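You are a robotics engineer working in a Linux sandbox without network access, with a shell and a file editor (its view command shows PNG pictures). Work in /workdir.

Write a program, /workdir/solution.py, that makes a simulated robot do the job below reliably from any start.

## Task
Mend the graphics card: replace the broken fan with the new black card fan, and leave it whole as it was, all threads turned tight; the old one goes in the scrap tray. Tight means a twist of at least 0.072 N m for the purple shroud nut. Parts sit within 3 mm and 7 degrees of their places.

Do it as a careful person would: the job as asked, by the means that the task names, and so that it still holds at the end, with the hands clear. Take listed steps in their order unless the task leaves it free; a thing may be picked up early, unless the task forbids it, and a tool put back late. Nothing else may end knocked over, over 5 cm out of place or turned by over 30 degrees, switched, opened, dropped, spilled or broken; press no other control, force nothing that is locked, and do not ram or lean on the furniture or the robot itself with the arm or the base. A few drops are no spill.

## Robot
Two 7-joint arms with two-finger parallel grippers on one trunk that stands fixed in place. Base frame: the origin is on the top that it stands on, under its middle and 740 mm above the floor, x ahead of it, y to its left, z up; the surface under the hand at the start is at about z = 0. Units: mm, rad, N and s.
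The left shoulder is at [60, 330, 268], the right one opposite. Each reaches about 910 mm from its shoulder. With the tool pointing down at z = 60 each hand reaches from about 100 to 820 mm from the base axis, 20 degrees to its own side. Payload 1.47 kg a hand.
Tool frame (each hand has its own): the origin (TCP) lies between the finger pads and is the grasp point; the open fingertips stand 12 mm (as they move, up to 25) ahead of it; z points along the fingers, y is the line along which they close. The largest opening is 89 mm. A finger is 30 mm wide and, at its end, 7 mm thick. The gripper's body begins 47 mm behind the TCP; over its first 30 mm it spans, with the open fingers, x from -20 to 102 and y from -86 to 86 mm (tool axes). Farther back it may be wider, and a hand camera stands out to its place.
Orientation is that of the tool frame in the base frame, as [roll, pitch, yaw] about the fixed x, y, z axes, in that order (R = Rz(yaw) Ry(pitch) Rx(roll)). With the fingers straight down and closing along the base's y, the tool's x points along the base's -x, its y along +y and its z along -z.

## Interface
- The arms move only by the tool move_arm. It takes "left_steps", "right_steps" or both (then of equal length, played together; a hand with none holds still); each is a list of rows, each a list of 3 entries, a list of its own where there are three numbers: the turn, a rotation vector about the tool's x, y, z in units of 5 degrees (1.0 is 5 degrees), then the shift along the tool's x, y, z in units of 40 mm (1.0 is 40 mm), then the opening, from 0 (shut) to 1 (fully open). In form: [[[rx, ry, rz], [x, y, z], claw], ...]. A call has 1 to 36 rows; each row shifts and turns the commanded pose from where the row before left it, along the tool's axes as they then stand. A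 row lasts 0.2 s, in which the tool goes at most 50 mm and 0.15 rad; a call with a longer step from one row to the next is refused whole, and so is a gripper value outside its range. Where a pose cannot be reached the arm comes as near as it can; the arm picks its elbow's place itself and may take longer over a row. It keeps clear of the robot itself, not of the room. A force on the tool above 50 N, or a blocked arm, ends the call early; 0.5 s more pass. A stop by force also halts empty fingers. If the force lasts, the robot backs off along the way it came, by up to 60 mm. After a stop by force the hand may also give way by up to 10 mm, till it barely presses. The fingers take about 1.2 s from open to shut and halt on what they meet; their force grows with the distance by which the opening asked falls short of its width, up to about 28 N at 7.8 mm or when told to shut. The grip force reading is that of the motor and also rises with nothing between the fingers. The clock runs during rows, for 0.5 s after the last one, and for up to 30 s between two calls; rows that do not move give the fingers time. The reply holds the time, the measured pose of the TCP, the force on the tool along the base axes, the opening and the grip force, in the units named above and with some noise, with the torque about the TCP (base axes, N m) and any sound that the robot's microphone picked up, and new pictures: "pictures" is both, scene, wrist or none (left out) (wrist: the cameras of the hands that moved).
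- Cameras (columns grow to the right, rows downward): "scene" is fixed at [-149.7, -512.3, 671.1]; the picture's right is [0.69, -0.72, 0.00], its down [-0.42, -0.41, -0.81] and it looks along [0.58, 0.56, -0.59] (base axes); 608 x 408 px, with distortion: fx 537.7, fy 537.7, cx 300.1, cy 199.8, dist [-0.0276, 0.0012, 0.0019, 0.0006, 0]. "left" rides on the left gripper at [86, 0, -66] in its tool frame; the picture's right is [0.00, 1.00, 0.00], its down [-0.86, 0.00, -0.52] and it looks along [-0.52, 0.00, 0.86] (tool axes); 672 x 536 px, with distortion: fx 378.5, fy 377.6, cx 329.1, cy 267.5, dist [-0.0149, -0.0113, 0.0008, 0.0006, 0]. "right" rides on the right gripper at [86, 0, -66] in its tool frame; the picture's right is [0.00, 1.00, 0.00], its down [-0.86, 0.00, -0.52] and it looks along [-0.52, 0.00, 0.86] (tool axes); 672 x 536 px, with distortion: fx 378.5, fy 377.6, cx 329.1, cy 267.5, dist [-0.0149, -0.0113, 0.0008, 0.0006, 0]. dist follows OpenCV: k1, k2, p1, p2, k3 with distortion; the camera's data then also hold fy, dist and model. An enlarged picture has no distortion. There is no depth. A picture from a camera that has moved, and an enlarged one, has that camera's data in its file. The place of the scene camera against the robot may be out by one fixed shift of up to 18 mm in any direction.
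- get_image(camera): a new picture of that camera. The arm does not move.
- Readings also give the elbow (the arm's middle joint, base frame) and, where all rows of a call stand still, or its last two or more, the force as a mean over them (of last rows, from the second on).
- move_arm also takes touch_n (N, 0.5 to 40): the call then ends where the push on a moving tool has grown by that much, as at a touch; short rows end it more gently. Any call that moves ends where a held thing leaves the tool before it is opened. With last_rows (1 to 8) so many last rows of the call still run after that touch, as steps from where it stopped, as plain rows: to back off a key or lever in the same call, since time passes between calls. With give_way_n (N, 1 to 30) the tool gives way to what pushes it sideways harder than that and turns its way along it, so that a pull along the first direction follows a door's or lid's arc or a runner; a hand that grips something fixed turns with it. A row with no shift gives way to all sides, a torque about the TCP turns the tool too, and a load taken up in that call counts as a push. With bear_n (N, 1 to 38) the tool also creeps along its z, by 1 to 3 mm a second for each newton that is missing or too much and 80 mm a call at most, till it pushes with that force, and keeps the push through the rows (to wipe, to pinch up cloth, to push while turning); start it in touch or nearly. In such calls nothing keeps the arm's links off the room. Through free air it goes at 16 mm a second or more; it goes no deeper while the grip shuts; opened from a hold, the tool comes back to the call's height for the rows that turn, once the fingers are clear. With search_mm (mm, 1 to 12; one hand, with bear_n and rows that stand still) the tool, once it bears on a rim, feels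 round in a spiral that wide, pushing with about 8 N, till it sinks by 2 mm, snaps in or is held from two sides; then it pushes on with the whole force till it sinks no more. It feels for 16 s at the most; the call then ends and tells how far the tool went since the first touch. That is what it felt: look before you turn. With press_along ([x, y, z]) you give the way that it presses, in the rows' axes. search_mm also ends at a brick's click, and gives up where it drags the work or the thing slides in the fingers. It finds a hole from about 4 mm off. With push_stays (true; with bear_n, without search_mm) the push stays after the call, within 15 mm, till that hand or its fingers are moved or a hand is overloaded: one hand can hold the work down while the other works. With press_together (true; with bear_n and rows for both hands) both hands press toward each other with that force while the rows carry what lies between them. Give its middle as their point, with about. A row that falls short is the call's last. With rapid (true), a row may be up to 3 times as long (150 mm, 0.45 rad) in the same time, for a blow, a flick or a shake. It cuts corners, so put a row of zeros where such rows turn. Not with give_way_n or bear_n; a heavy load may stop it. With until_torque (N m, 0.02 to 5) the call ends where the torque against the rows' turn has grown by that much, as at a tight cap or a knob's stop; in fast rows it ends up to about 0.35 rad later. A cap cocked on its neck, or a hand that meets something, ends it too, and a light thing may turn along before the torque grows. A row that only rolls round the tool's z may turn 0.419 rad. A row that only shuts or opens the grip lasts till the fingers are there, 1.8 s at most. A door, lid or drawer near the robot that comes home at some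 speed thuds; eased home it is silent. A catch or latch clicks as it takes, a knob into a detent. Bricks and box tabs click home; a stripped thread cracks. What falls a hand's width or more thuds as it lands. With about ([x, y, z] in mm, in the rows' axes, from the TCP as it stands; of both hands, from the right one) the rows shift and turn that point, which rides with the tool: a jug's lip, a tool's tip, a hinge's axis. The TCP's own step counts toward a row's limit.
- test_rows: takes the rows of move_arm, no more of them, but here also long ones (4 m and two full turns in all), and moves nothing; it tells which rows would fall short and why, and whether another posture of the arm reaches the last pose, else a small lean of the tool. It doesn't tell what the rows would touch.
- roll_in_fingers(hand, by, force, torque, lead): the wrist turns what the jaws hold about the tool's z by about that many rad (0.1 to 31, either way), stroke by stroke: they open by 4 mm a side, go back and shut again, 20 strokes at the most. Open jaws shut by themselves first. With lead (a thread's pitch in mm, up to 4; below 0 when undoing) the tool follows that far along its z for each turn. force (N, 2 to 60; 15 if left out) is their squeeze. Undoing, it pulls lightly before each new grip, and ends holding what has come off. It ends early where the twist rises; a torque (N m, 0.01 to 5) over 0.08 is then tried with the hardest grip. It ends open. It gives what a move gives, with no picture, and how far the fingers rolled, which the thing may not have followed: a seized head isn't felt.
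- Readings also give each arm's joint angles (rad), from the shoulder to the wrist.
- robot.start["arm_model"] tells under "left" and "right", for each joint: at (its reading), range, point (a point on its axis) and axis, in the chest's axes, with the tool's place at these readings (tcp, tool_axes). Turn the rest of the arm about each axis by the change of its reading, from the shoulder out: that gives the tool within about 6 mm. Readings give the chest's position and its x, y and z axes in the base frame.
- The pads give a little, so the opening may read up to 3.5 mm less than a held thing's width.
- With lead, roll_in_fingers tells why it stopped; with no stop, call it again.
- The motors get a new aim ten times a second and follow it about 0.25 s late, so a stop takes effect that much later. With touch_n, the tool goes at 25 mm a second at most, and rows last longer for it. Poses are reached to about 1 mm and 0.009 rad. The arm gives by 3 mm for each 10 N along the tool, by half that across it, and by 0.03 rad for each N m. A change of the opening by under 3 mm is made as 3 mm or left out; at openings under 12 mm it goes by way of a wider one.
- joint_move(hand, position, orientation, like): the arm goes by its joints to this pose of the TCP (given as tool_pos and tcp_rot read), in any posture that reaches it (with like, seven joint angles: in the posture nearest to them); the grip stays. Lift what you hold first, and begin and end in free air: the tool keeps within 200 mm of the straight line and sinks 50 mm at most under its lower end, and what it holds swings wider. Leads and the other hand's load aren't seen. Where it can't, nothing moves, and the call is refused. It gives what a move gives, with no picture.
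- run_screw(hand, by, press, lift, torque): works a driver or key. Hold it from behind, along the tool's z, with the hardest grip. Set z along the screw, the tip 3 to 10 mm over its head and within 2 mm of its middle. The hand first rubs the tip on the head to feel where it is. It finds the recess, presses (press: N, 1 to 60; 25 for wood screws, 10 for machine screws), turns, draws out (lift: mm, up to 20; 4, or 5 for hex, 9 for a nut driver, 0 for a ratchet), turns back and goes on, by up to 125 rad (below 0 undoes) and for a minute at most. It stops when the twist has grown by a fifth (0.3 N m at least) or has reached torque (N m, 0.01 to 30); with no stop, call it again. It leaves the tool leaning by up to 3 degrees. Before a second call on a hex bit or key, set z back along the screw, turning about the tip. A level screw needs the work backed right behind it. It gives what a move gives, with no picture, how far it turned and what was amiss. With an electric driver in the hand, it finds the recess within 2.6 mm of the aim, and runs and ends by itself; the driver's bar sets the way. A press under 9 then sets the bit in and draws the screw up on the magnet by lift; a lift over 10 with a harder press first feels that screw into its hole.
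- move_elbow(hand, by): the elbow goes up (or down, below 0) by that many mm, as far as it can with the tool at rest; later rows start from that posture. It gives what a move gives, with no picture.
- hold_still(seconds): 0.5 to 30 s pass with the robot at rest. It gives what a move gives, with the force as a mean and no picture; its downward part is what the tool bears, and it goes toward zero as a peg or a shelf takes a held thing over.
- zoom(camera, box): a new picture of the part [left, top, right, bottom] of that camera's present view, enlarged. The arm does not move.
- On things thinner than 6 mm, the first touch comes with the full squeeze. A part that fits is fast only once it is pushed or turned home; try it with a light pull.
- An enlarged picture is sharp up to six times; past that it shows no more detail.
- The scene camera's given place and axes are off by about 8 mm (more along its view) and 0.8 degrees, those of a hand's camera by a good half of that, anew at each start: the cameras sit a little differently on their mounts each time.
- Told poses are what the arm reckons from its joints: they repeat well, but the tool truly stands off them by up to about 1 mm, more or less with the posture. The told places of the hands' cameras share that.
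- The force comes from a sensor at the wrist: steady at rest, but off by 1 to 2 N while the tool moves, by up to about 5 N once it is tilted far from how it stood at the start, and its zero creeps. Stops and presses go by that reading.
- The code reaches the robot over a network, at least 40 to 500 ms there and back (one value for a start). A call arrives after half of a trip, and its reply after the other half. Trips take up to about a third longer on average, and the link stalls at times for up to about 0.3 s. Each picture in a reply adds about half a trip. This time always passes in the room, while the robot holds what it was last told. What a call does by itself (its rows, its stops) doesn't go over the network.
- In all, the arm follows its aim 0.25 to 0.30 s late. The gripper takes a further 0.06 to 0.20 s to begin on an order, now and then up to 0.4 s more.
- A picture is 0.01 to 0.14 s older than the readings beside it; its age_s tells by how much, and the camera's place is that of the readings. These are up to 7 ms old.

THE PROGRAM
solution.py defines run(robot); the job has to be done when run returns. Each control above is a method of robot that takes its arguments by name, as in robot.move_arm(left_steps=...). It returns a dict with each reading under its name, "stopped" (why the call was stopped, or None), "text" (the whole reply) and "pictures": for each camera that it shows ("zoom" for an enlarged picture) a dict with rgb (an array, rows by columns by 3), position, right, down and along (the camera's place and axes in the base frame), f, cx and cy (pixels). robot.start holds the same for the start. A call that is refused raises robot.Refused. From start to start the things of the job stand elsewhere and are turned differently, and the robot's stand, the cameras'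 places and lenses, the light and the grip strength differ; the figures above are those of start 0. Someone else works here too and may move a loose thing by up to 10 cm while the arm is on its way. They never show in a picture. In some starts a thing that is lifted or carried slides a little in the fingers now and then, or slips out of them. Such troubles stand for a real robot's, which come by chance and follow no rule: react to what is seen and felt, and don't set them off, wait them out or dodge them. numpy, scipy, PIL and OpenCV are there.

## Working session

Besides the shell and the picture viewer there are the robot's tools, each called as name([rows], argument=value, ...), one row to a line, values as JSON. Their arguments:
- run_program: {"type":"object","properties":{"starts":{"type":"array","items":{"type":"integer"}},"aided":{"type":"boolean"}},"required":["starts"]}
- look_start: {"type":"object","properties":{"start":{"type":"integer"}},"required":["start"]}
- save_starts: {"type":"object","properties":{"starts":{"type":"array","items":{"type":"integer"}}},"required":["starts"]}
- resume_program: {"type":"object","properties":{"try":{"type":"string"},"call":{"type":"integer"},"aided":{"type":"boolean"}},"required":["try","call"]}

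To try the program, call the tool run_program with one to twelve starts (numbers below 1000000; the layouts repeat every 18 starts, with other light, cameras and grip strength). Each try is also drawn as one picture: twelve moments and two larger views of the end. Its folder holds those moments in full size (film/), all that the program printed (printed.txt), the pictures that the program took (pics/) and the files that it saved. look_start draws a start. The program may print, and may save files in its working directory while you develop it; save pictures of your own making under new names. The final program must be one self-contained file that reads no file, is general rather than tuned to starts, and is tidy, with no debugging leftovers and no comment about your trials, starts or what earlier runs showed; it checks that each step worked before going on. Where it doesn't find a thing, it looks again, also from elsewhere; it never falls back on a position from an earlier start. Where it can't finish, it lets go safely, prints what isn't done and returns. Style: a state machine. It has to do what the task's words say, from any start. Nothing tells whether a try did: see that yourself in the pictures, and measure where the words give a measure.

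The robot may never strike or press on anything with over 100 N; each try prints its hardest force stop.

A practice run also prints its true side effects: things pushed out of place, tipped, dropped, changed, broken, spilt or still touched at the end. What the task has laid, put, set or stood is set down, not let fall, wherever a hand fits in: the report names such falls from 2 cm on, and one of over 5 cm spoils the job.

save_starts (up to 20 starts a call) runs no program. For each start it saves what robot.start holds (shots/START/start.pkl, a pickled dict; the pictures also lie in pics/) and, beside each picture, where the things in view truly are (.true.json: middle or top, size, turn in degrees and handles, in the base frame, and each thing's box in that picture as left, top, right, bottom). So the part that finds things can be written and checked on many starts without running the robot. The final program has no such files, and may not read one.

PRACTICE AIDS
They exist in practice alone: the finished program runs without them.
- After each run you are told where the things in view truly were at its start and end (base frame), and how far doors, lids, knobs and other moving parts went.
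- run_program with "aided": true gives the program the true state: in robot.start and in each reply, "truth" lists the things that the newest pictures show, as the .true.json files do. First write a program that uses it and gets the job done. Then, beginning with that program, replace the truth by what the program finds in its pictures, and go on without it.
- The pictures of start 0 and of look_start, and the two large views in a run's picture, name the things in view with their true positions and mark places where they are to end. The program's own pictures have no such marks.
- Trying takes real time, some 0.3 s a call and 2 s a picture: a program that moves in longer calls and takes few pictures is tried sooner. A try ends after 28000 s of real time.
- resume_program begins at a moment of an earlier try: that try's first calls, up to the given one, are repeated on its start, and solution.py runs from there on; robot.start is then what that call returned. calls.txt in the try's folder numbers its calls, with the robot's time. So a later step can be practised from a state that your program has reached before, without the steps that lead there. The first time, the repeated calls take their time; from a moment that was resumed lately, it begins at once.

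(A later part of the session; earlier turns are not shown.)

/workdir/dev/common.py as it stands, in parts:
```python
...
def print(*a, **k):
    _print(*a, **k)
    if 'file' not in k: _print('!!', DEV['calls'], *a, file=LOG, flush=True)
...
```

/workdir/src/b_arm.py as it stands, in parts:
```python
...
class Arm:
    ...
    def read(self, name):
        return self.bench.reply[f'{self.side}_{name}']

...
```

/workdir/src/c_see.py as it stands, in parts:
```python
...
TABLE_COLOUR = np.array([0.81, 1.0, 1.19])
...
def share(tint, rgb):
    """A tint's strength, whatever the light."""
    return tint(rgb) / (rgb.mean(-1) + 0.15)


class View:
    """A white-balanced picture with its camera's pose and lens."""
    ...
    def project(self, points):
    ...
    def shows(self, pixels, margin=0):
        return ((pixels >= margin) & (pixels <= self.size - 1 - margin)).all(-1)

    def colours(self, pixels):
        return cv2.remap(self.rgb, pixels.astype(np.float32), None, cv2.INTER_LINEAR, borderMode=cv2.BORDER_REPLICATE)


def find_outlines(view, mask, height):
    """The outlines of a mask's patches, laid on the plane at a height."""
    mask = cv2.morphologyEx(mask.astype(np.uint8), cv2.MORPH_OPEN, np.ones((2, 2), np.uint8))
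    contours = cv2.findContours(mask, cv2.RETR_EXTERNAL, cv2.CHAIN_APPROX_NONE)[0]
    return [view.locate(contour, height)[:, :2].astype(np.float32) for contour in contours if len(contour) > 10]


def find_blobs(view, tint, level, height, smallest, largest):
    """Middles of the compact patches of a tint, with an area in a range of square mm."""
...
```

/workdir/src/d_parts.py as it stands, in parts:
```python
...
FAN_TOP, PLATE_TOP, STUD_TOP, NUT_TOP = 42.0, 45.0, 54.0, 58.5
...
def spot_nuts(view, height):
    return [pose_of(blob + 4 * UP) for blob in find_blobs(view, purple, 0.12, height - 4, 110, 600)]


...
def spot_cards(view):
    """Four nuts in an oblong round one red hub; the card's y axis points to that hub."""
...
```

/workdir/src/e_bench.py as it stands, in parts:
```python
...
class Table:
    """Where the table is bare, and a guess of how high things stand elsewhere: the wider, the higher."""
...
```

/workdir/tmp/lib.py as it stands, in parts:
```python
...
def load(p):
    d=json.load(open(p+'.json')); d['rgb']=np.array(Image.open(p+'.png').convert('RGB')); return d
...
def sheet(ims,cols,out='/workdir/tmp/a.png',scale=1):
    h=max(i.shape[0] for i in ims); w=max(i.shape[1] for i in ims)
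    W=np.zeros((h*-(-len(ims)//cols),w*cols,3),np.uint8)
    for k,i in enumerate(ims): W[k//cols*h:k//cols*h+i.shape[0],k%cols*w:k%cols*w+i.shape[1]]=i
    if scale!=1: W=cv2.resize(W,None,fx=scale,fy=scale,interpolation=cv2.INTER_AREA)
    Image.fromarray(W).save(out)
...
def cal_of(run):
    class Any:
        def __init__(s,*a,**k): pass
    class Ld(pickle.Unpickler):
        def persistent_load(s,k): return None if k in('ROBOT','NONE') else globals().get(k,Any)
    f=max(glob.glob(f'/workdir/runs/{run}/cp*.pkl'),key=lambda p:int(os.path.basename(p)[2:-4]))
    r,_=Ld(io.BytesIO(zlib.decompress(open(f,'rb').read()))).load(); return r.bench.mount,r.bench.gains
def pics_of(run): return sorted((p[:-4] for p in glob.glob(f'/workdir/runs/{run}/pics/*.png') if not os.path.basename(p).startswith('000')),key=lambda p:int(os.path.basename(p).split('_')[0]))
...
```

```bash
cd /workdir && cat src/g_job.py
```

```text
# ---------------------------------------------------------------- the job

STROKE = 4.59
ROLL_PER_ROW = 0.418
PITCH = 0.7
THREAD_LENGTH = 4.1
STROKES_PER_THREAD = int(np.ceil(THREAD_LENGTH / PITCH * 2 * PI / STROKE))
TWIST_WANTED, TWIST_ENOUGH = 0.13, 0.1
BOARD_HALF = (55, 120)
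HEAT_SINK_TOP = 30.0
TRAY_FLOOR = 4.0
IDLE_SPOT = ([-95.0, 720.0, OUTLOOK_HEIGHT], 1.95)
MOST_VISITS = 10
STEPS = ['take the nuts off', 'take the shroud off', 'put the broken fan in the scrap tray',
         'seat the new fan', 'put the shroud back', 'turn the nuts tight']


class Repair:
    """The state machine. Each state looks at how things are, does its step and gives the next state."""

    def __init__(self, robot):
        self.bench = Bench(robot)
        self.arm, self.hand = self.bench.arm, Hand(self.bench)
        self.card = self.tray = self.shroud = self.old_fan = self.new_fan = None
        self.nuts, self.turn, self.steps_done = [], 0, 0

    def run(self, state):
        visits = Counter()
        while state and visits[state, self.turn] < MOST_VISITS:
            visits[state, self.turn] += 1
            try:
                checkpoint(self, state)
                state = state()
            except (Setback, self.bench.robot.Refused) as setback:
                print(f'{state.__name__}: {setback}')
                self.recover()
        self.arm.move(self.arm.spot.at(max(self.arm.spot.z, 250)))
        print('Not done: ' + ', '.join(STEPS[self.steps_done:]) if state else 'The card is mended.')

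    def recover(self):
        """Put down what the hand holds and get clear."""
        arm, hand = self.arm, self.hand
        for _ in range(3):
            try:
                if hand.held:
                    self.park()
            except (Setback, self.bench.robot.Refused) as setback:
                print(f'recover: {setback}')
                self.bench.table.block(arm.place, 30)
        if hand.held:
            arm.move(arm.spot.at(0), stride=3, touch_n=3)
            hand.held = None
        arm.move(max(arm.gap, arm.opening + 8, NUT.gap))
        arm.move(arm.spot.at(max(TRAVEL_HEIGHT, arm.spot.z)), stride=20)

    def step_done(self, state):
        self.steps_done, self.turn = self.steps_done + 1, 0
        return state

    def on_card(self, x, y, z):
        return self.card @ pose_of([x, y, z])

    def near_card(self, pose):
        return (abs(apply(np.linalg.inv(self.card), pose[:3, 3])[:2]) < BOARD_HALF).all()

    def free_place(self, part):
        """A pose nearby on the bare table, well within reach, with room for a part and the hand that holds it."""
        arm, hand, table, kind = self.arm, self.hand, self.bench.table, part.kind
        cells, options = table.cells.reshape(-1, 3), []
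        cells = cells[abs(length(cells[:, :2] - arm.base) - 440) < 180]
        for yaw in yaw_of(self.card) + np.array([0, PI / 2] if kind is SHROUD else [0]):
            points = cells[:, None] + apply(pose_of([0, 0, 0], yaw), np.outer(np.linspace(-1, 1, 7), [0, kind.half[1] - kind.half[0], 0]))
            rooms = np.min([table.room(points), *(other.distance(points) for other in hand.others(part))], 0).min(1) - kind.half[0]
            costs = (length(cells - part.place) + 4 * np.maximum(45 - rooms, 0) + 2 * np.maximum(280 - cells[:, 0], 0)
                     + 2 * np.maximum(330 - length(cells[:, :2] - self.bench.idle.base), 0))
            options += [(cost, *cell, yaw) for cost, cell in zip(costs[rooms > 22], cells[rooms > 22])]
        for _, x, y, _, yaw in sorted(options)[:400]:
            goal = turned_to(pose_of([x, y, kind.height], yaw), arm.bearing([x, y]), kind.period)
            if hand.clash(apply(hand.spot_for(goal).pose, hand_points(kind.gap))) < 1 and hand.can_put(goal):
                return goal
        raise Setback('there is no room on the table')

    def park(self):
        goal = self.free_place(self.hand.held)
        note('park', self.hand.held.name, goal[:3, 3])
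        self.hand.set_down(goal)

    def take_upright(self, part):
        """Take a part that has just been found. If the hand has to lean for it, only move it to an easier place."""
        self.hand.take(part)
        if self.arm.spot.lean:
            self.park()
        return self.hand.held is not None

    def lies_parked(self, part):
        return abs(part.place[2] - part.kind.height) < 2.5 and tilt_of(part.pose) < 0.08

    def measure_card(self):
        """Fit the open card's standoffs, seen from two sides."""
        arm, views = self.arm, []
        middle = self.card[:3, 3] + 125 * UP
        for turn in (0.7, -0.7):
            heading = yaw_of(turned_to(self.card, arm.bearing(middle), PI)) + turn
            self.hand.travel(arm.facing(middle, heading), FULL_OPENING)
            views += [self.bench.zoom(self.on_card(0, y, 36)[:3, 3], 38) for y in (STUDS[0][1], STUDS[2][1])]
        found = fit(views, [STANDOFFS], self.card, [3, 3, 0, 0, 0, 0.03])
        note('card', (found.pose - self.card)[:3, 3], yaw_of(found.pose), 'support', found.support)
        if found.support < 0.4:
            raise Setback('the card could not be made out')
        self.card = found.pose

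    def sits_on_stud(self, nut, turn):
        """Look from two sides whether a nut is on its stud. The hand ends over it, turned to begin a stroke."""
        stud, views = self.on_card(*STUDS[self.turn], NUT_TOP + THREAD_LENGTH / 2), []
        spot = self.hand.grasp(NUT, stud, self.arm.bearing(stud[:3, 3]), 0.0).shifted(45 * UP)
        self.hand.travel(spot, NUT.gap)
        views.append(self.bench.zoom(stud[:3, 3] - 5 * UP, 20))
        self.arm.go(spot._replace(heading=spot.heading + turn), swing=ROLL_PER_ROW, rest=2)
        views.append(self.bench.zoom(stud[:3, 3] - 5 * UP, 20))
        found = max((fit(views, [KNURL], guess, [3, 3, 3, 0, 0, 0]) for guess in [stud, *spot_nuts(views[1], stud[2, 3])]),
                    key=lambda found: found.support)
        note('on stud', (found.pose - stud)[:3, 3] + THREAD_LENGTH / 2 * UP, 'support', found.support)
        if found.support < GOOD_SUPPORT or length((found.pose - stud)[:3, 3]) > 7:
            return False
        nut.pose, nut.lost = found.pose, False
        return True

    def come_to_nut(self, nut):
        """Put the open fingers round the nut that has just been seen on its stud."""
        spot = self.hand.grasp(NUT, levelled(nut.pose, NUT_TOP), self.arm.spot.heading, 0.0)
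        self.hand.reach_down(spot, nut)
        return spot

    def holds_twist(self, end, unloaded):
        """Turn on in small steps, at most till the fingers slip; tells whether the nut is tight."""
        arm, twists = self.arm, [0.0] * 4
        while len(twists) < 30 and np.mean(twists[-4:]) < TWIST_WANTED:
            arm.go(end._replace(heading=arm.spot.heading - 0.05), rest=2)
            twists.append(arm.read('moment')[2] - unloaded)
        note('twist', unloaded, np.array(twists[4:]), arm.opening)
        return np.convolve(twists, np.ones(4) / 4).max() > TWIST_ENOUGH

    # ------------------------------------------------------------ the states

    def clear_view(self):
        idle = self.bench.idle
        idle.go(idle.spot.at(OUTLOOK_HEIGHT))
        idle.jump(idle.facing(*IDLE_SPOT))
        return self.find_card

    def find_card(self):
        bench = self.bench
        bench.survey()
        cards = [card for view in bench.views for card in spot_cards(view)]
        if not cards:
            raise Setback('the card was not found')
        card = min(cards, key=lambda card: sum(length((card - other)[:3, 3]) for other in cards))
        bench.calibrate(apply(card, [0, SEAT_Y, FAN_TOP - HUB_DEPTH]))
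        bench.chart()
        cards = [other for view in bench.views for other in spot_cards(view)]
        self.card = min(cards + [card], key=lambda other: sum(length((other - each)[:3, 3]) for each in cards))
        return self.find_parts

    def find_parts(self):
        bench = self.bench
        trays = [tray for view in bench.views for tray in spot_trays(view, TRAY.height)]
        fans = [fan for view in bench.views for fan in spot_red_hubs(view, BLACK_FAN.height) if not self.near_card(fan)]
        if not trays or not fans:
            bench.survey()
            raise Setback('the tray or the spare fan was not found')
        fan = max(fans, key=lambda fan: sum(length((fan - other)[:3, 3]) < 8 for other in fans))
        self.tray, self.new_fan = Part('scrap tray', TRAY, trays[0]), Part('new fan', BLACK_FAN, fan)
        self.shroud = Part('shroud', SHROUD, self.on_card(0, 0, PLATE_TOP))
        self.old_fan = Part('broken fan', BROKEN_FAN, self.on_card(0, -SEAT_Y, FAN_TOP))
        self.nuts = [Part('nut', NUT, self.on_card(x, y, NUT_TOP)) for x, y in STUDS]
        self.hand.parts = [self.tray, self.new_fan, self.shroud, self.old_fan, *self.nuts,
                           Part('good fan', BLACK_FAN, self.on_card(0, SEAT_Y, FAN_TOP)),
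                           *(Part('stud', STANDOFF, self.on_card(x, y, STUD_TOP)) for x, y in STUDS)]
        bench.chart()
        bench.table.cap(self.card, BOARD_HALF, HEAT_SINK_TOP)
        bench.table.cap(self.tray.pose, TRAY.half, TRAY.height)
        bench.table.cap(fan, (25, 25), 0)
        note('card', self.card[:3, 3], yaw_of(self.card), 'tray', self.tray.place, 'fan', self.new_fan.place)
        return self.undo_nut

    def undo_nut(self):
        arm, nut = self.arm, self.nuts[self.turn]
        if not self.sits_on_stud(nut, -STROKE / 2):
            return self.check_nut_parked
        first = self.come_to_nut(nut)
        for stroke in range(STROKES_PER_THREAD + 4):
            start = first.at(first.z + min(stroke * PITCH * STROKE / (2 * PI), THREAD_LENGTH))
            end = start._replace(heading=start.heading + STROKE)
            arm.go(start, rest=2)
            unloaded = arm.force[2]
            arm.go(0, end, end, swing=ROLL_PER_ROW)
            if stroke >= STROKES_PER_THREAD - 1:
                arm.go(end.at(end.z + 2.3), rest=3)
                note('tug', stroke, arm.force[2] - unloaded, arm.opening)
                if arm.force[2] - unloaded > -0.9:
                    nut.pose = pose_of(arm.place - (first.z - NUT_TOP) * UP)
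                    self.hand.hold(nut)
                    self.park()
                    return self.check_nut_parked
                arm.go(end)
            arm.go(NUT.gap - 2, start, swing=ROLL_PER_ROW)
        raise Setback('a nut does not come off')

    def check_nut_parked(self):
        nut = self.nuts[self.turn]
        nut.pose = levelled(nut.pose, NUT.height)
        self.hand.find(nut)
        self.turn += 1
        return self.undo_nut if self.turn < len(STUDS) else self.step_done(self.lift_shroud)

    def lift_shroud(self):
        self.hand.find(self.shroud)
        if self.lies_parked(self.shroud):
            return self.step_done(self.scrap_fan)
        self.hand.take(self.shroud)
        self.park()
        return self.lift_shroud

    def scrap_fan(self):
        hand, fan = self.hand, self.old_fan
        hand.find(self.tray)
        hand.find(fan)
        inside = apply(np.linalg.inv(self.tray.pose), fan.place)
        if (abs(inside[:2]) < 35).all() and inside[2] < -5:
            return self.step_done(self.seat_fan)
        hand.take(fan)
        middle = turned_to(levelled(self.tray.pose, TRAY_FLOOR + fan.kind.height), self.arm.bearing(self.tray.place), PI / 2)
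        for tilt, turn in product((0, 0.2, -0.2, 0.35, -0.35), (0, PI / 2, -PI / 2, PI)):
            goal = nudged(nudged(middle, [0, 0, fan.kind.half[0] * abs(tilt), 0, 0, turn]), [0, 0, 0, 0, tilt, 0])
            if hand.can_put(goal):
                hand.set_down(goal)
                return self.scrap_fan
        raise Setback('the scrap tray is out of reach')

    def seat_fan(self):
        hand, fan = self.hand, self.new_fan
        self.measure_card()
        hand.find(fan)
        seat = self.on_card(0, -SEAT_Y, FAN_TOP)
        note('miss', fan.miss(seat))
        if fan.miss(seat) < 1.6:
            return self.step_done(self.fit_shroud)
        if not self.take_upright(fan):
            return self.seat_fan
        goal = turned_to(nudged(seat, [0, 0, 0, 0, 0, PI / 2]), self.arm.bearing(seat[:3, 3]), PI)
        hand.carry(goal)
        hand.check_grip()
        hand.insert(disturbed(goal, 'fan'), 6, 1.2)
        return self.seat_fan

    def fit_shroud(self):
        hand, shroud = self.hand, self.shroud
        hand.find(shroud)
        goal = self.on_card(0, 0, PLATE_TOP)
        note('miss', shroud.miss(goal))
        if shroud.miss(goal) < 3.5:
            return self.step_done(self.start_nut)
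        hand.take(shroud)
        goal = nudged(goal, [0, 0, 0, 0, 0, shroud.turned])
        hand.carry(goal)
        hand.check_grip()
        hand.insert(disturbed(goal, 'shroud'), 15, 2.0)
        return self.fit_shroud

    def start_nut(self):
        arm, hand, nut = self.arm, self.hand, self.nuts[self.turn]
        nut.pose = levelled(nut.pose, NUT.height)
        hand.find(nut)
        if not self.take_upright(nut):
            return self.start_nut
        stud = self.on_card(*STUDS[self.turn], STUD_TOP)
        heading = arm.bearing(stud[:3, 3])
        hand.carry(pose_of([*stud[:2, 3], NUT_TOP + THREAD_LENGTH], heading))
        hand.check_grip()
        found = fit([self.bench.zoom(stud[:3, 3] - 4 * UP, 12)], [STUD], stud, [2, 2, 0, 0, 0, 0], 2.0)
        note('stud', (found.pose - stud)[:3, 3], found.support)
        stud = found.pose if found.support > 0.35 else stud
        hand.insert(disturbed(pose_of([*stud[:2, 3], NUT_TOP + THREAD_LENGTH], heading), 'nut'), 9, 2.0)
        return self.tighten_nut

    def tighten_nut(self):
        arm, nut = self.arm, self.nuts[self.turn]
        if not self.sits_on_stud(nut, STROKE / 2):
            return self.start_nut
        home = self.come_to_nut(nut)
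        start, end = home.at(home.z + 1), home._replace(heading=home.heading - STROKE)
        unloaded = []
        for stroke in range(STROKES_PER_THREAD + 4):
            arm.go(start, swing=ROLL_PER_ROW, rest=2)
            unloaded.append(arm.read('moment')[2])
            arm.go(0, rest=1)
            stopped = arm.move(end, swing=0.2, until_torque=0.05)
            stopped and note('stroke', stroke, arm.spot.heading - start.heading, arm.read('moment'), arm.force, arm.opening)
            tight = stopped and self.holds_twist(end, np.mean(unloaded))
            arm.go(NUT.gap - 2, end._replace(heading=arm.spot.heading))
            if tight:
                self.hand.rise()
                return self.check_nut_home
        raise Setback('a nut does not get tight')

    def check_nut_home(self):
        nut = self.nuts[self.turn]
        if not self.sits_on_stud(nut, STROKE / 2) or nut.place[2] > NUT_TOP + 2:
            return self.tighten_nut
        self.turn += 1
        return self.start_nut if self.turn < len(STUDS) else self.step_done(None)


def run(robot):
    repair = Repair(robot)
    repair.run(repair.clear_view)
```

```bash
cd /workdir && cat > tmp/d82.py <<'E'
exec(open('/workdir/tmp/lib.py').read())
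import sys
for run in sorted(glob.glob('/workdir/runs/026_start*')):
    run=os.path.basename(run)
    try: P=pics_of(run)[:4]
    except Exception as e: continue
    if len(P)<4: continue
    pics=[load(p) for p in P]
    med=np.median(pics[0]['rgb'][:330].reshape(-1,3),0); gains=TABLE_COLOUR/med
    print(run,'median',med,[np.median(p['rgb'][:330].reshape(-1,3),0) for p in pics[1:]])
    for p in pics:
        v=View(p,np.eye(4),gains)
        nuts=spot_nuts(v,NUT_TOP); hubs=find_blobs(v,red,0.3,FAN_TOP,110,330)
        print('   nuts',len(nuts),'hubs',len(hubs),'cards',len(spot_cards(v)), 'purple max',share(purple,v.rgb).max(), 'red max', share(red,v.rgb).max())
E
python tmp/d82.py; cat runs/026_start77/log.txt | head -40
```

```text
026_start73 median [ 84. 105. 130.] [array([57., 72., 93.]), array([ 77.,  93., 111.]), array([ 86., 106., 135.])]
   nuts 2 hubs 3 cards 0 purple max 0.22168164 red max 1.4461386
   nuts 2 hubs 1 cards 0 purple max 0.21887487 red max 0.8418189
   nuts 4 hubs 2 cards 1 purple max 0.23991844 red max 1.406644
   nuts 5 hubs 2 cards 1 purple max 0.30289084 red max 1.4258482
026_start75 median [ 90. 115. 143.] [array([ 70.,  91., 118.]), array([111., 116., 134.]), array([101., 130., 161.])]
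   nuts 4 hubs 2 cards 1 purple max 0.20516196 red max 1.439964
   nuts 2 hubs 0 cards 0 purple max 0.22379228 red max 0.8081239
   nuts 4 hubs 2 cards 1 purple max 0.24549972 red max 1.4220221
   nuts 5 hubs 2 cards 1 purple max 0.28442782 red max 1.3895344
026_start77 median [ 97. 122. 150.] [array([ 81., 104., 134.]), array([108., 137., 171.]), array([ 97., 124., 156.])]
   nuts 5 hubs 2 cards 1 purple max 0.23375885 red max 1.455782
   nuts 2 hubs 2 cards 0 purple max 0.24299009 red max 0.9560235
   nuts 5 hubs 1 cards 1 purple max 0.234737 red max 1.4355417
   nuts 4 hubs 1 cards 1 purple max 0.29444078 red max 1.2388487
026_start80 median [117. 141. 171.] [array([ 88., 109., 136.]), array([131., 161., 192.]), array([118., 145., 178.])]
   nuts 4 hubs 2 cards 0 purple max 0.23970552 red max 1.3202764
   nuts 2 hubs 1 cards 0 purple max 0.25010327 red max 0.85085315
   nuts 5 hubs 2 cards 1 purple max 0.23609789 red max 1.332356
   nuts 5 hubs 2 cards 1 purple max 0.2955424 red max 1.298651
026_start82 median [101. 122. 140.] [array([ 88., 108., 118.]), array([ 99., 117., 134.]), array([ 99., 122., 141.])]
   nuts 3 hubs 2 cards 0 purple max 0.21753848 red max 1.4423841
   nuts 2 hubs 0 cards 0 purple max 0.23185651 red max 0.8722278
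   nuts 2 hubs 2 cards 0 purple max 0.22933497 red max 1.476367
   nuts 3 hubs 2 cards 0 purple max 0.23230037 red max 1.3785813
026_start84 median [116. 143. 167.] [array([ 96., 121., 146.]), array([148., 169., 186.]), array([132., 160., 183.])]
   nuts 5 hubs 2 cards 1 purple max 0.24261548 red max 1.323606
   nuts 2 hubs 1 cards 0 purple max 0.19987375 red max 0.88804686
   nuts 5 hubs 2 cards 1 purple max 0.23681168 red max 1.3887609
   nuts 4 hubs 5 cards 1 purple max 0.31475267 red max 1.2651916
026_start87 median [ 93. 110. 130.] [array([ 74.,  88., 103.]), array([122., 128., 150.]), array([101., 122., 145.])]
   nuts 3 hubs 2 cards 0 purple max 0.23896372 red max 1.4096788
   nuts 2 hubs 0 cards 0 purple max 0.23712644 red max 0.96290785
   nuts 5 hubs 2 cards 1 purple max 0.2692291 red max 1.434802
   nuts 4 hubs 1 cards 1 purple max 0.27232754 red max 1.3493572
== clear_view turn 0 call 0 t 0.0
== find_card turn 0 call 2 t 5.5
   33 mount [2.47 -0.63 -4.79] scatter 0.116 9
== find_parts turn 0 call 33 t 53.2
   33 card [230.21 -100.87 0.00] 0.003 tray [215.51 128.88 24.00] fan [178.38 -390.01 12.00]
== undo_nut turn 0 call 33 t 53.2
   37 on stud [-0.22 1.43 -0.04] support 0.992
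   65 tug 8 -0.240 15.700
   65 grip [-0.03 -0.05 14.50] opening 15.700
   66 park nut [345.00 -55.00 13.50]
   71 lowered [-0.20 0.40 0.50] [0.00 0.50 0.50]
== check_nut_parked turn 0 call 73 t 161.4
   76 elbow 0.397 [88.0, -305.9, 563.1] [0.20 0.30 0.10]
   78 sight nut [344.58 -54.64 13.50] off [-0.23 -0.03 -0.00] tilt 0.000 support 1.000
== undo_nut turn 1 call 78 t 166.1
   82 on stud [-0.31 1.18 -0.07] support 0.984
   110 tug 8 -0.110 15.700
   110 grip [0.07 0.02 14.50] opening 15.700
!! 110 undo_nut: there is no room on the table
!! 110 recover: there is no room on the table
!! 110 recover: there is no room on the table
!! 110 recover: there is no room on the table
== undo_nut turn 1 call 113 t 258.9
   117 on stud [-0.29 1.43 4.00] support 0.977
   145 tug 8 -0.100 15.400
   145 grip [0.01 -0.02 14.50] opening 15.400
!! 145 undo_nut: there is no room on the table
!! 145 recover: there is no room on the table
!! 145 recover: there is no room on the table
!! 145 recover: there is no room on the table
== undo_nut turn 1 call 148 t 353.9
   152 on stud [-0.58 1.63 3.98] support 1.000
   180 tug 8 -0.350 16.000
   180 grip [0.06 -0.02 14.50] opening 16.000
!! 180 undo_nut: there is no room on the table
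!! 180 recover: there is no room on the table
!! 180 recover: there is no room on the table
!! 180 recover: there is no room on the table
== undo_nut turn 1 call 183 t 449.0
   187 on stud [-0.89 1.76 4.06] support 0.992
```

```bash
cd /workdir && cat > tmp/d82b.py <<'E'
exec(open('/workdir/tmp/lib.py').read())
run='026_start82'
P=pics_of(run)[:4]; pics=[load(p) for p in P]
med=np.median(pics[0]['rgb'][:330].reshape(-1,3),0); gains=TABLE_COLOUR/med
ims=[]
for p in pics:
    v=View(p,np.eye(4),gains)
    C=np.array([330,0,50.]); u=v.project(C).astype(int)
    x0=np.clip(u[0]-110,0,672-220); y0=np.clip(u[1]-110,0,536-220)
    a=np.clip(v.rgb*150,0,255).astype(np.uint8)[y0:y0+220,x0:x0+220]
    b=np.clip((share(purple,v.rgb)+0.1)*700,0,255).astype(np.uint8)[y0:y0+220,x0:x0+220]
    b=np.dstack([b]*3); b[(share(purple,v.rgb)>0.12)[y0:y0+220,x0:x0+220]]=[255,0,255]
    ims+= [cv2.resize(i,None,fx=2,fy=2,interpolation=cv2.INTER_CUBIC) for i in (a,b)]
    for o in find_outlines(v,share(purple,v.rgb)>0.12,NUT_TOP-4):
        m=cv2.moments(cv2.convexHull(o)); print(o.mean(0),m['m00'],m['m00']/cv2.minEnclosingCircle(o)[1]**2)
    print()
sheet(ims,4)
E
python tmp/d82b.py
```

```text
[563.77  80.49] 36.86140902200714 1.6734634285387582
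[545.68  84.94] 13.446685276925564 1.3907055975485065
[541.87 224.22] 21.363953229039907 1.489985426243395
[533.17 -18.44] 27.746487046126276 2.226294303210536
[534.53 -53.35] 44.43414010759443 2.5562304787982653
[ 534.01 -158.87] 40.05379978660494 2.1156637592037884
[516.47 -10.16] 27.618336363928393 1.839599166610593
[506.39 -55.74] 26.7173600885435 2.182909242319227
[ 505.96 -155.57] 32.48273456306197 2.6114263778944315
[357.96 -77.58] 122.31560377508868 2.550899228077564
[356.02  73.2 ] 170.08312130207196 2.6589410393275403
[348.28 138.35] 24.53161038691178 0.23637708344801708
[329.76 138.22] 8.628154326695949 0.6520365250203028
[316.68 -77.44] 63.051754341227934 2.199376900588865
[314.84 138.14] 10.052580860676244 0.5637426733267259
[313.98  73.09] 152.38949245517142 2.500314294920099
[289.81 138.01] 10.03392381244339 0.5644487136983751
[271.67 138.54] 44.40610025823116 0.7827177427104389

[502.85 -54.29] 21.732138244085945 1.2371449742709715
[310.58 -73.97] 163.76721890259068 1.9960328414156796
[351.65 -73.56] 179.85535853751935 2.0031618482790834
[ 502.74 -153.73] 22.419650959782302 1.4833764612168228

[267.4 145.2] 29.557796626584604 0.9538620644952703
[303.37 -73.23] 109.78433977707755 2.5037302239954142
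[302.66  78.25] 167.1111672789557 2.5836947437853515
[344.96  78.63] 154.7075611691689 2.356494391494955
[ 498.06 -151.11] 16.790688965236768 1.6587556384141333
[498.57 -50.78] 19.601679199317005 1.6465029790444374
[503.15 127.8 ] 20.805322243948467 1.3931722024325945
[506.19  -4.69] 13.348270755568592 1.30885326388925
[515.9  123.98] 20.82314366661012 1.6782242225733217
[519.07 -13.05] 16.167664032662287 1.1503535787030768
[ 519.7  -154.25] 28.740666690748185 2.001594157338452
[520.25 -48.01] 28.760756344301626 1.8231220271323845
[525.96 231.82] 17.25271536037326 1.2979760937342626
[528.71  92.95] 19.282724636839703 1.5676020395744583
[539.62 230.95] 22.571536854375154 1.2753088234768417
[542.98  87.04] 31.45804214826785 1.5007306457084328
[564.56 146.61] 307.2636398137547 1.4719976513564392

[350.59 -78.85] 176.82764370611403 2.573424021440242
[308.49 -79.22] 172.31884408683982 2.5151007884332484
[527.14 -62.12] 41.35648315062281 2.1503149447068868
[525.93 -27.08] 30.294380892126355 2.097141952041987
[510.29 -12.05] 23.66432529350277 2.271210438307265
[555.85  60.49] 42.619528774521314 2.2507479012026237
[350.12  72.76] 86.82866610377096 2.140413822843506
[538.41  73.77] 30.17486779508181 2.0609584255635647
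[522.21 111.26] 37.20723163778894 2.2803925291593314
[582.36 108.25] 392.0627438465599 2.2653360921283654
[506.61 122.29] 33.52018430293538 2.2990008364084966
[552.31 205.57] 32.70599476294592 1.7132749673094212
[534.88 213.81] 34.73914244398475 2.1181467685488626
```

View /workdir/tmp/a.png

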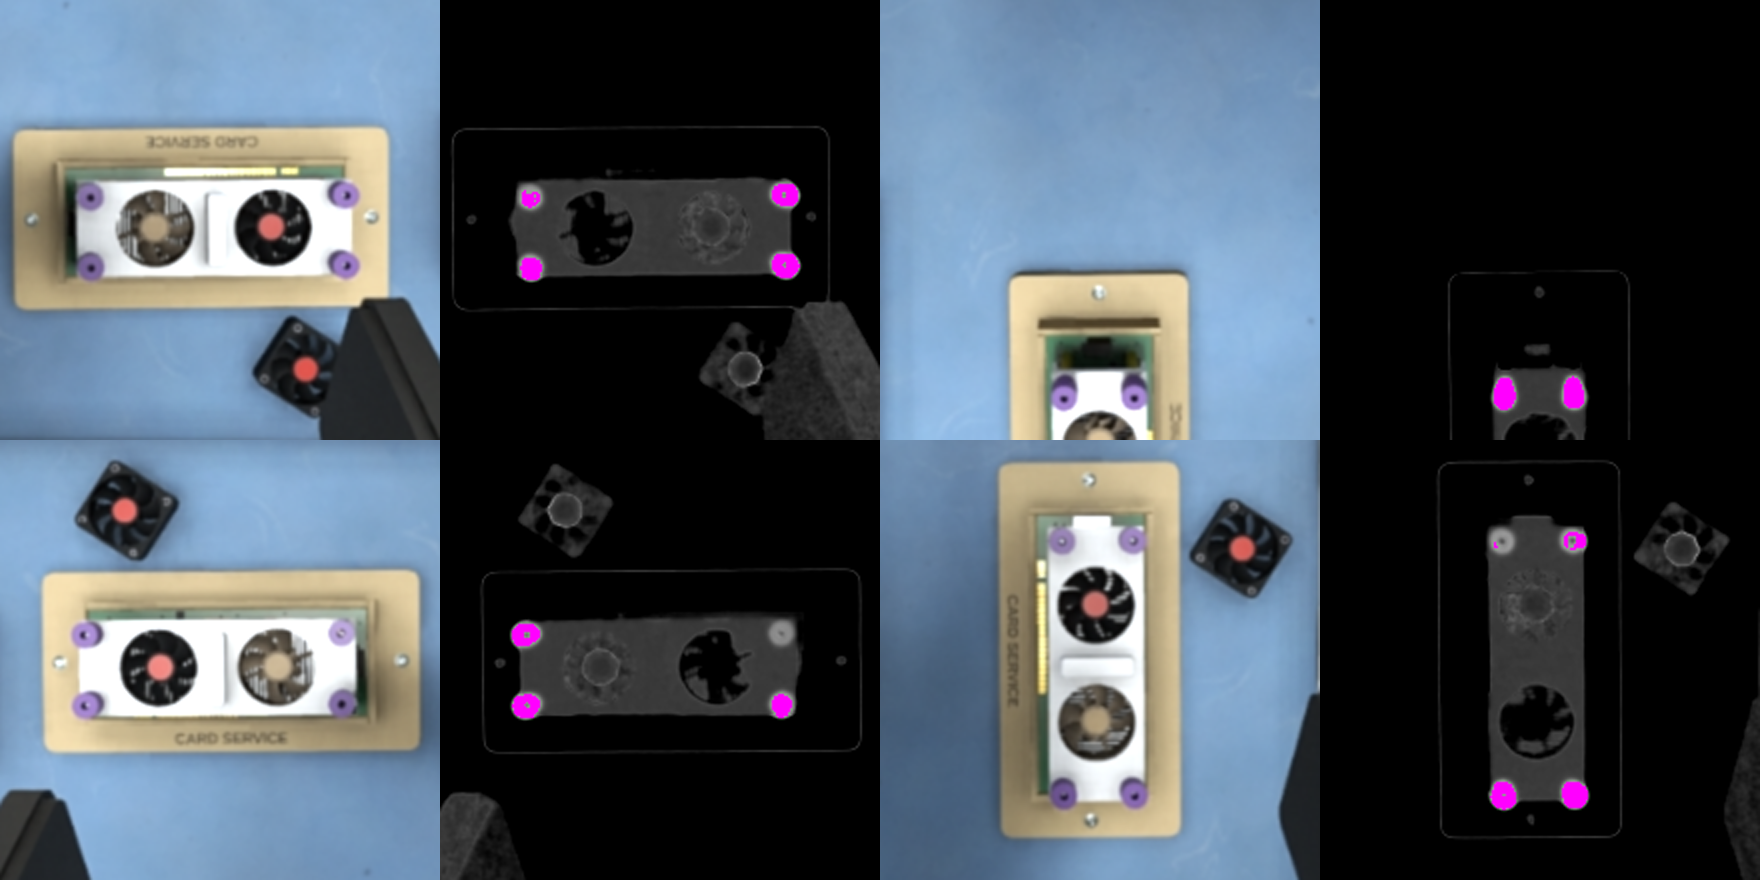

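```bash
cd /workdir && cat > tmp/d77.py <<'E'
exec(open('/workdir/tmp/lib.py').read()); exec(open('/workdir/src/e_bench.py').read())
ims=[]
for run in sys.argv[1:]:
    mount,gains=cal_of(run)
    views=[View(load(p),mount,gains) for p in pics_of(run)[:4]]
    t=Table(views)
    for v in views:
        px=v.project(t.cells); c=v.colours(px)*v.shows(px)[...,None]
        ims.append(np.clip(c*150,0,255).astype(np.uint8)[::-1,::-1])
    im=np.zeros((200,240,3),np.uint8); im[...,1]=np.clip(t.rooms*2+60*(t.rooms>0),0,255); im[...,0]=np.clip(t.heights,0,255)
    ims.append(im[::-1,::-1])
sheet([cv2.resize(i,None,fx=1.5,fy=1.5) for i in ims],5)
E
python tmp/d77.py 026_start77 026_start87 026_start84 026_start73; grep -n -i "leaflet\|notice\|card \|sign" runs/026_start87/report.txt 2>/dev/null | head; ls runs/026_start87 | grep -v cp
```

```text
calls.txt
film
film.png
fits.pkl
log.txt
pics
printed.txt
solution.py
trace.txt
```

View /workdir/tmp/a.png

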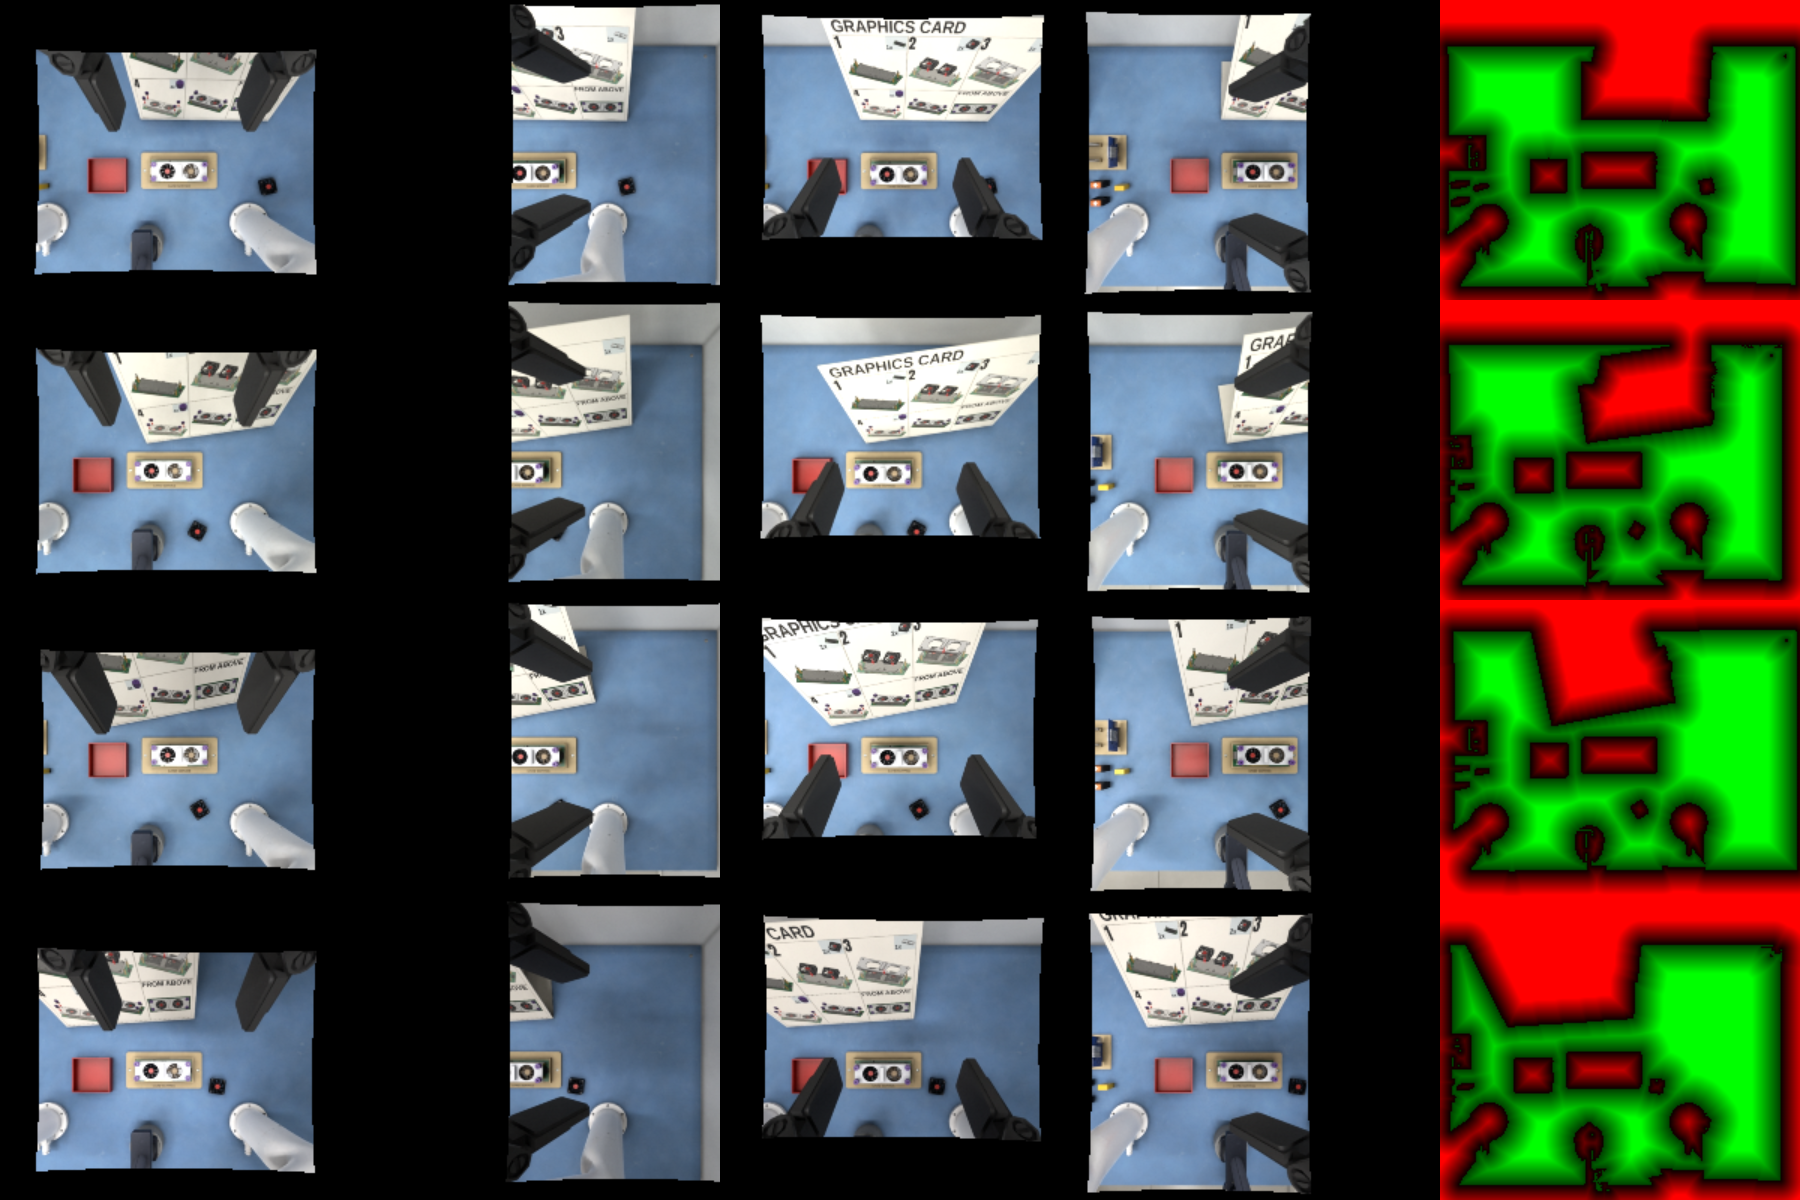

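```bash
cd /workdir && ls shots | head -30 | tr '\n' ' '; echo; python - <<'E'
import json,glob
for s in range(18):
    f=glob.glob(f'/workdir/shots/{s}/pics/*scene.true.json')
    if not f: continue
    d=json.load(open(f[0])); 
    if s==0: print(json.dumps(d)[:1500])
    T=d if isinstance(d,list) else d.get('things',d)
    for t in T:
        if 'leaf' in json.dumps(t) or 'sheet' in json.dumps(t): print(s,json.dumps(t)[:200])
E
grep -l "slipped" runs/*/log.txt runs/*/printed.txt 2>/dev/null; ls runs | tr '\n' ' '
```

```text
0 1 10 11 12 13 14 15 16 17 2 3 4 5 6 7 8 9 
{"time_s": 0.0, "things": [{"name": "black card fan", "centre": [330.0, -64.0, 36.0], "size": [50.0, 50.0, 12.0], "yaw": -90.0, "tilt": 0, "foot_top_z": [30.0, 42.0], "box": [302, 268, 330, 286]}, {"name": "black card fan", "centre": [430.0, -196.0, 6.0], "size": [50.0, 50.0, 12.0], "yaw": 92.0, "tilt": 0, "foot_top_z": [0.0, 12.0], "box": [392, 284, 433, 318]}, {"name": "white fan shroud", "centre": [330.0, -100.0, 45.0], "size": [168.0, 58.0, 20.0], "yaw": -90.0, "tilt": 0, "foot_top_z": [35.0, 54.0], "box": [284, 258, 383, 328]}, {"name": "purple shroud nut", "centre": [309.0, -24.0, 52.0], "size": [16.0, 16.0, 13.0], "yaw": -90.0, "tilt": 0, "foot_top_z": [45.0, 58.0], "box": [285, 262, 294, 273]}, {"name": "purple shroud nut", "centre": [351.0, -24.0, 52.0], "size": [16.0, 16.0, 13.0], "yaw": -90.0, "tilt": 0, "foot_top_z": [45.0, 58.0], "box": [303, 250, 312, 261]}, {"name": "purple shroud nut", "centre": [309.0, -176.0, 52.0], "size": [16.0, 16.0, 13.0], "yaw": -90.0, "tilt": 0, "foot_top_z": [45.0, 58.0], "box": [355, 308, 365, 321]}, {"name": "purple shroud nut", "centre": [351.0, -176.0, 52.0], "size": [16.0, 16.0, 13.0], "yaw": -90.0, "tilt": 0, "foot_top_z": [45.0, 58.0], "box": [371, 294,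 382, 306]}, {"name": "broken fan", "centre": [330.0, -136.0, 36.0], "size": [50.0, 50.0, 12.0], "yaw": -90.0, "tilt": 0, "foot_top_z": [30.0, 42.0], "box": [334, 288, 363, 308]}, {"name": "scrap tray", "top": [315.0, 130.0, 4.0], "size": [114.0, 104.0], "yaw": -90.0}, {"name": "
0 {"name": "graphics card leaflet", "centre": [610.0, -208.0, 133.0], "size": [420.0, 193.0, 265.0], "yaw": -95.0, "tilt": 0, "foot_top_z": [0.0, 265.0], "box": [357, 82, 611, 319]}
1 {"name": "graphics card leaflet", "centre": [482.0, 67.0, 133.0], "size": [420.0, 193.0, 265.0], "yaw": -86.0, "tilt": 0, "foot_top_z": [0.0, 265.0], "box": [271, 48, 504, 282]}
2 {"name": "graphics card leaflet", "centre": [517.0, -47.0, 133.0], "size": [420.0, 193.0, 265.0], "yaw": -90.0, "tilt": 0, "foot_top_z": [0.0, 265.0], "box": [286, 75, 552, 330]}
3 {"name": "graphics card leaflet", "centre": [450.0, 9.0, 133.0], "size": [420.0, 193.0, 265.0], "yaw": -88.0, "tilt": 0, "foot_top_z": [0.0, 265.0], "box": [259, 75, 468, 289]}
4 {"name": "graphics card leaflet", "centre": [563.0, -144.0, 133.0], "size": [420.0, 193.0, 265.0], "yaw": -85.0, "tilt": 0, "foot_top_z": [0.0, 265.0], "box": [205, -10, 450, 133]}
5 {"name": "graphics card leaflet", "centre": [493.0, -184.0, 133.0], "size": [420.0, 193.0, 265.0], "yaw": -91.0, "tilt": 0, "foot_top_z": [0.0, 265.0], "box": [161, -11, 352, 172]}
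6 {"name": "graphics card leaflet", "centre": [402.0, -167.0, 133.0], "size": [420.0, 193.0, 265.0], "yaw": -102.0, "tilt": 0, "foot_top_z": [0.0, 265.0], "box": [215, 50, 381, 189]}
7 {"name": "graphics card leaflet", "centre": [505.0, -20.0, 133.0], "size": [420.0, 193.0, 265.0], "yaw": -89.0, "tilt": 0, "foot_top_z": [0.0, 265.0], "box": [340, 12, 547, 310]}
8 {"name": "graphics card leaflet", "centre": [551.0, -103.0, 133.0], "size": [420.0, 193.0, 265.0], "yaw": -95.0, "tilt": 0, "foot_top_z": [0.0, 265.0], "box": [350, 71, 611, 360]}
9 {"name": "graphics card leaflet", "centre": [507.0, -213.0, 133.0], "size": [420.0, 193.0, 265.0], "yaw": -87.0, "tilt": 0, "foot_top_z": [0.0, 265.0], "box": [85, 35, 319, 294]}
10 {"name": "graphics card leaflet", "centre": [579.0, 28.0, 133.0], "size": [420.0, 193.0, 265.0], "yaw": -91.0, "tilt": 0, "foot_top_z": [0.0, 265.0], "box": [322, 40, 581, 323]}
11 {"name": "graphics card leaflet", "centre": [558.0, 84.0, 133.0], "size": [420.0, 193.0, 265.0], "yaw": -101.0, "tilt": 0, "foot_top_z": [0.0, 265.0], "box": [305, 4, 564, 275]}
12 {"name": "graphics card leaflet", "centre": [510.0, -64.0, 133.0], "size": [420.0, 193.0, 265.0], "yaw": -79.0, "tilt": 0, "foot_top_z": [0.0, 265.0], "box": [50, 5, 313, 287]}
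13 {"name": "graphics card leaflet", "centre": [591.0, -29.0, 133.0], "size": [420.0, 193.0, 265.0], "yaw": -81.0, "tilt": 0, "foot_top_z": [0.0, 265.0], "box": [295, 17, 519, 255]}
14 {"name": "graphics card leaflet", "centre": [507.0, -228.0, 133.0], "size": [420.0, 193.0, 265.0], "yaw": -95.0, "tilt": 0, "foot_top_z": [0.0, 265.0], "box": [331, 82, 611, 369]}
15 {"name": "graphics card leaflet", "centre": [444.0, -185.0, 133.0], "size": [420.0, 193.0, 265.0], "yaw": -82.0, "tilt": 0, "foot_top_z": [0.0, 265.0], "box": [172, 20, 390, 245]}
16 {"name": "graphics card leaflet", "centre": [490.0, 16.0, 133.0], "size": [420.0, 193.0, 265.0], "yaw": -93.0, "tilt": 0, "foot_top_z": [0.0, 265.0], "box": [280, 32, 485, 276]}
17 {"name": "graphics card leaflet", "centre": [500.0, -163.0, 133.0], "size": [420.0, 193.0, 265.0], "yaw": -94.0, "tilt": 0, "foot_top_z": [0.0, 265.0], "box": [280, -10, 569, 199]}
002_start0 003_start0 004_start0 005_start0 006_start0 007_start0 008_start0 009_start0 010_start0 011_start0 012_start1 012_start12 012_start15 012_start16 012_start17 012_start3 012_start4 012_start5 012_start6 012_start7 012_start8 012_start9 013_start1 013_start12 013_start15 013_start3 013_start5 013_start6 013_start8 013_start9 014_start0 014_start21 014_start23 014_start28 015_start21 015_start23 016_start19 017_start20 018_start36 018_start38 018_start41 018_start46 019_start38 020_start38 021_start38 022_start0 022_start55 022_start57 023_start57 024_start57 025_start0 026_start73 026_start75 026_start77 026_start80 026_start82 026_start84 026_start87 
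```

```bash
cd /workdir && grep -l -i "left the\|thud" runs/*/log.txt runs/*/printed.txt runs/*/calls.txt 2>/dev/null; grep -h -i "left the\|thud" runs/*/log.txt runs/*/printed.txt 2>/dev/null | cut -c1-200 | head; grep -h " slid " runs/02[26]*/log.txt | awk '{print $3,$4,$5,$6,$7,$8,$9,$10,$11,$12}' | sort | head -70
```

```text
runs/010_start0/printed.txt
runs/011_start0/printed.txt
right go [ 225. -100.   50.] {} -> [ 224.7 -100.1  115.1] [-0.002  0.002 -0.   ] F [-0.2, -0.2, 0.3] [0.03, -0.03, 0.0] op 0.0 21.2 stopped in row 1 (right hand): the held thing left the tool; the com
right go [315. 130.  90.] {} -> [315.5 130.8  89.7] [ 0.004 -0.    -0.   ] F [-0.1, -0.1, 0.3] [0.01, -0.01, 0.0] op 29.6 1.4 stopped in row 18 (right hand): the held thing left the tool; the commande
new fan [-0.16 -0.40 0.29] [-0.00 -0.00 0.00] support 1.000
new fan [-0.26 -0.02 0.40] [0.00 0.00 -0.01] support 1.000
new fan [-0.28 -0.12 -0.31] [0.00 -0.00 0.00] support 1.000
new fan [-0.49 0.19 -0.14] [-0.00 0.00 -0.00] support 1.000
new fan [0.13 0.23 0.04] [-0.00 -0.00 -0.00] support 1.000
new fan [0.81 0.13 0.04] [-0.00 0.00 0.00] support 1.000
nut [-0.03 -0.04 0.16] [0.00 0.00 -0.00] support 0.795 
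nut [-0.03 -0.15 -0.46] [-0.00 0.01 0.00] support 1.000 
nut [-0.04 0.16 -0.39] [0.00 0.01 0.00] support 0.977 
nut [-0.05 0.10 -0.18] [0.00 -0.00 -0.00] support 0.932 
nut [-0.11 0.22 -0.03] [0.00 0.00 0.00] support 0.955 
nut [-0.13 0.04 -0.14] [0.00 0.01 0.00] support 0.977 
nut [-0.13 0.12 -0.22] [0.00 0.01 0.00] support 0.818 
nut [-0.16 0.24 0.00] [-0.00 0.01 0.00] support 1.000 
nut [-0.21 0.04 -0.29] [0.00 0.01 0.00] support 1.000 
nut [-0.21 0.20 -0.01] [0.00 0.01 0.00] support 0.795 
nut [-0.30 -0.31 -0.07] [0.00 0.02 0.00] support 1.000 
nut [-0.34 -0.14 -0.20] [-0.00 0.01 -0.00] support 1.000 
nut [-0.34 0.04 -0.36] [-0.00 0.01 -0.00] support 0.977 
nut [-0.36 -0.03 -0.47] [-0.00 0.00 0.00] support 1.000 
nut [-0.46 -0.06 -0.09] [0.00 0.00 -0.00] support 0.932 
nut [-0.47 -0.09 -0.35] [-0.00 0.01 0.00] support 1.000 
nut [-1.03 0.17 0.65] [0.00 0.01 0.00] support 1.000 
nut [0.15 -0.13 -0.06] [-0.00 0.01 -0.00] support 0.977 
nut [0.16 -0.02 -0.20] [0.00 0.01 0.00] support 1.000 
nut [0.18 0.18 -0.43] [0.00 0.01 0.00] support 0.795 
nut [0.19 0.06 -0.43] [-0.00 0.02 0.00] support 0.841 
nut [0.26 0.02 -0.14] [-0.00 0.01 -0.00] support 0.795 
nut [0.75 0.14 -0.51] [0.00 0.00 0.00] support 1.000 
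nut [1.05 -0.05 -0.34] [0.00 0.01 0.00] support 1.000 
shroud [-0.00 -0.07 0.09] [-0.00 -0.02 -0.00] support 0.738 
shroud [-0.08 -0.11 -2.44] [0.00 -0.01 0.00] support 0.744 
shroud [-0.22 -0.09 -0.17] [-0.00 -0.01 -0.00] support 0.744 
shroud [-0.45 -0.09 0.40] [-0.00 -0.01 -0.00] support 0.736 
shroud [-0.54 0.09 -0.28] [0.00 -0.01 -0.01] support 0.736 
shroud [-0.74 -0.13 -0.13] [-0.00 -0.01 0.00] support 0.713 
```

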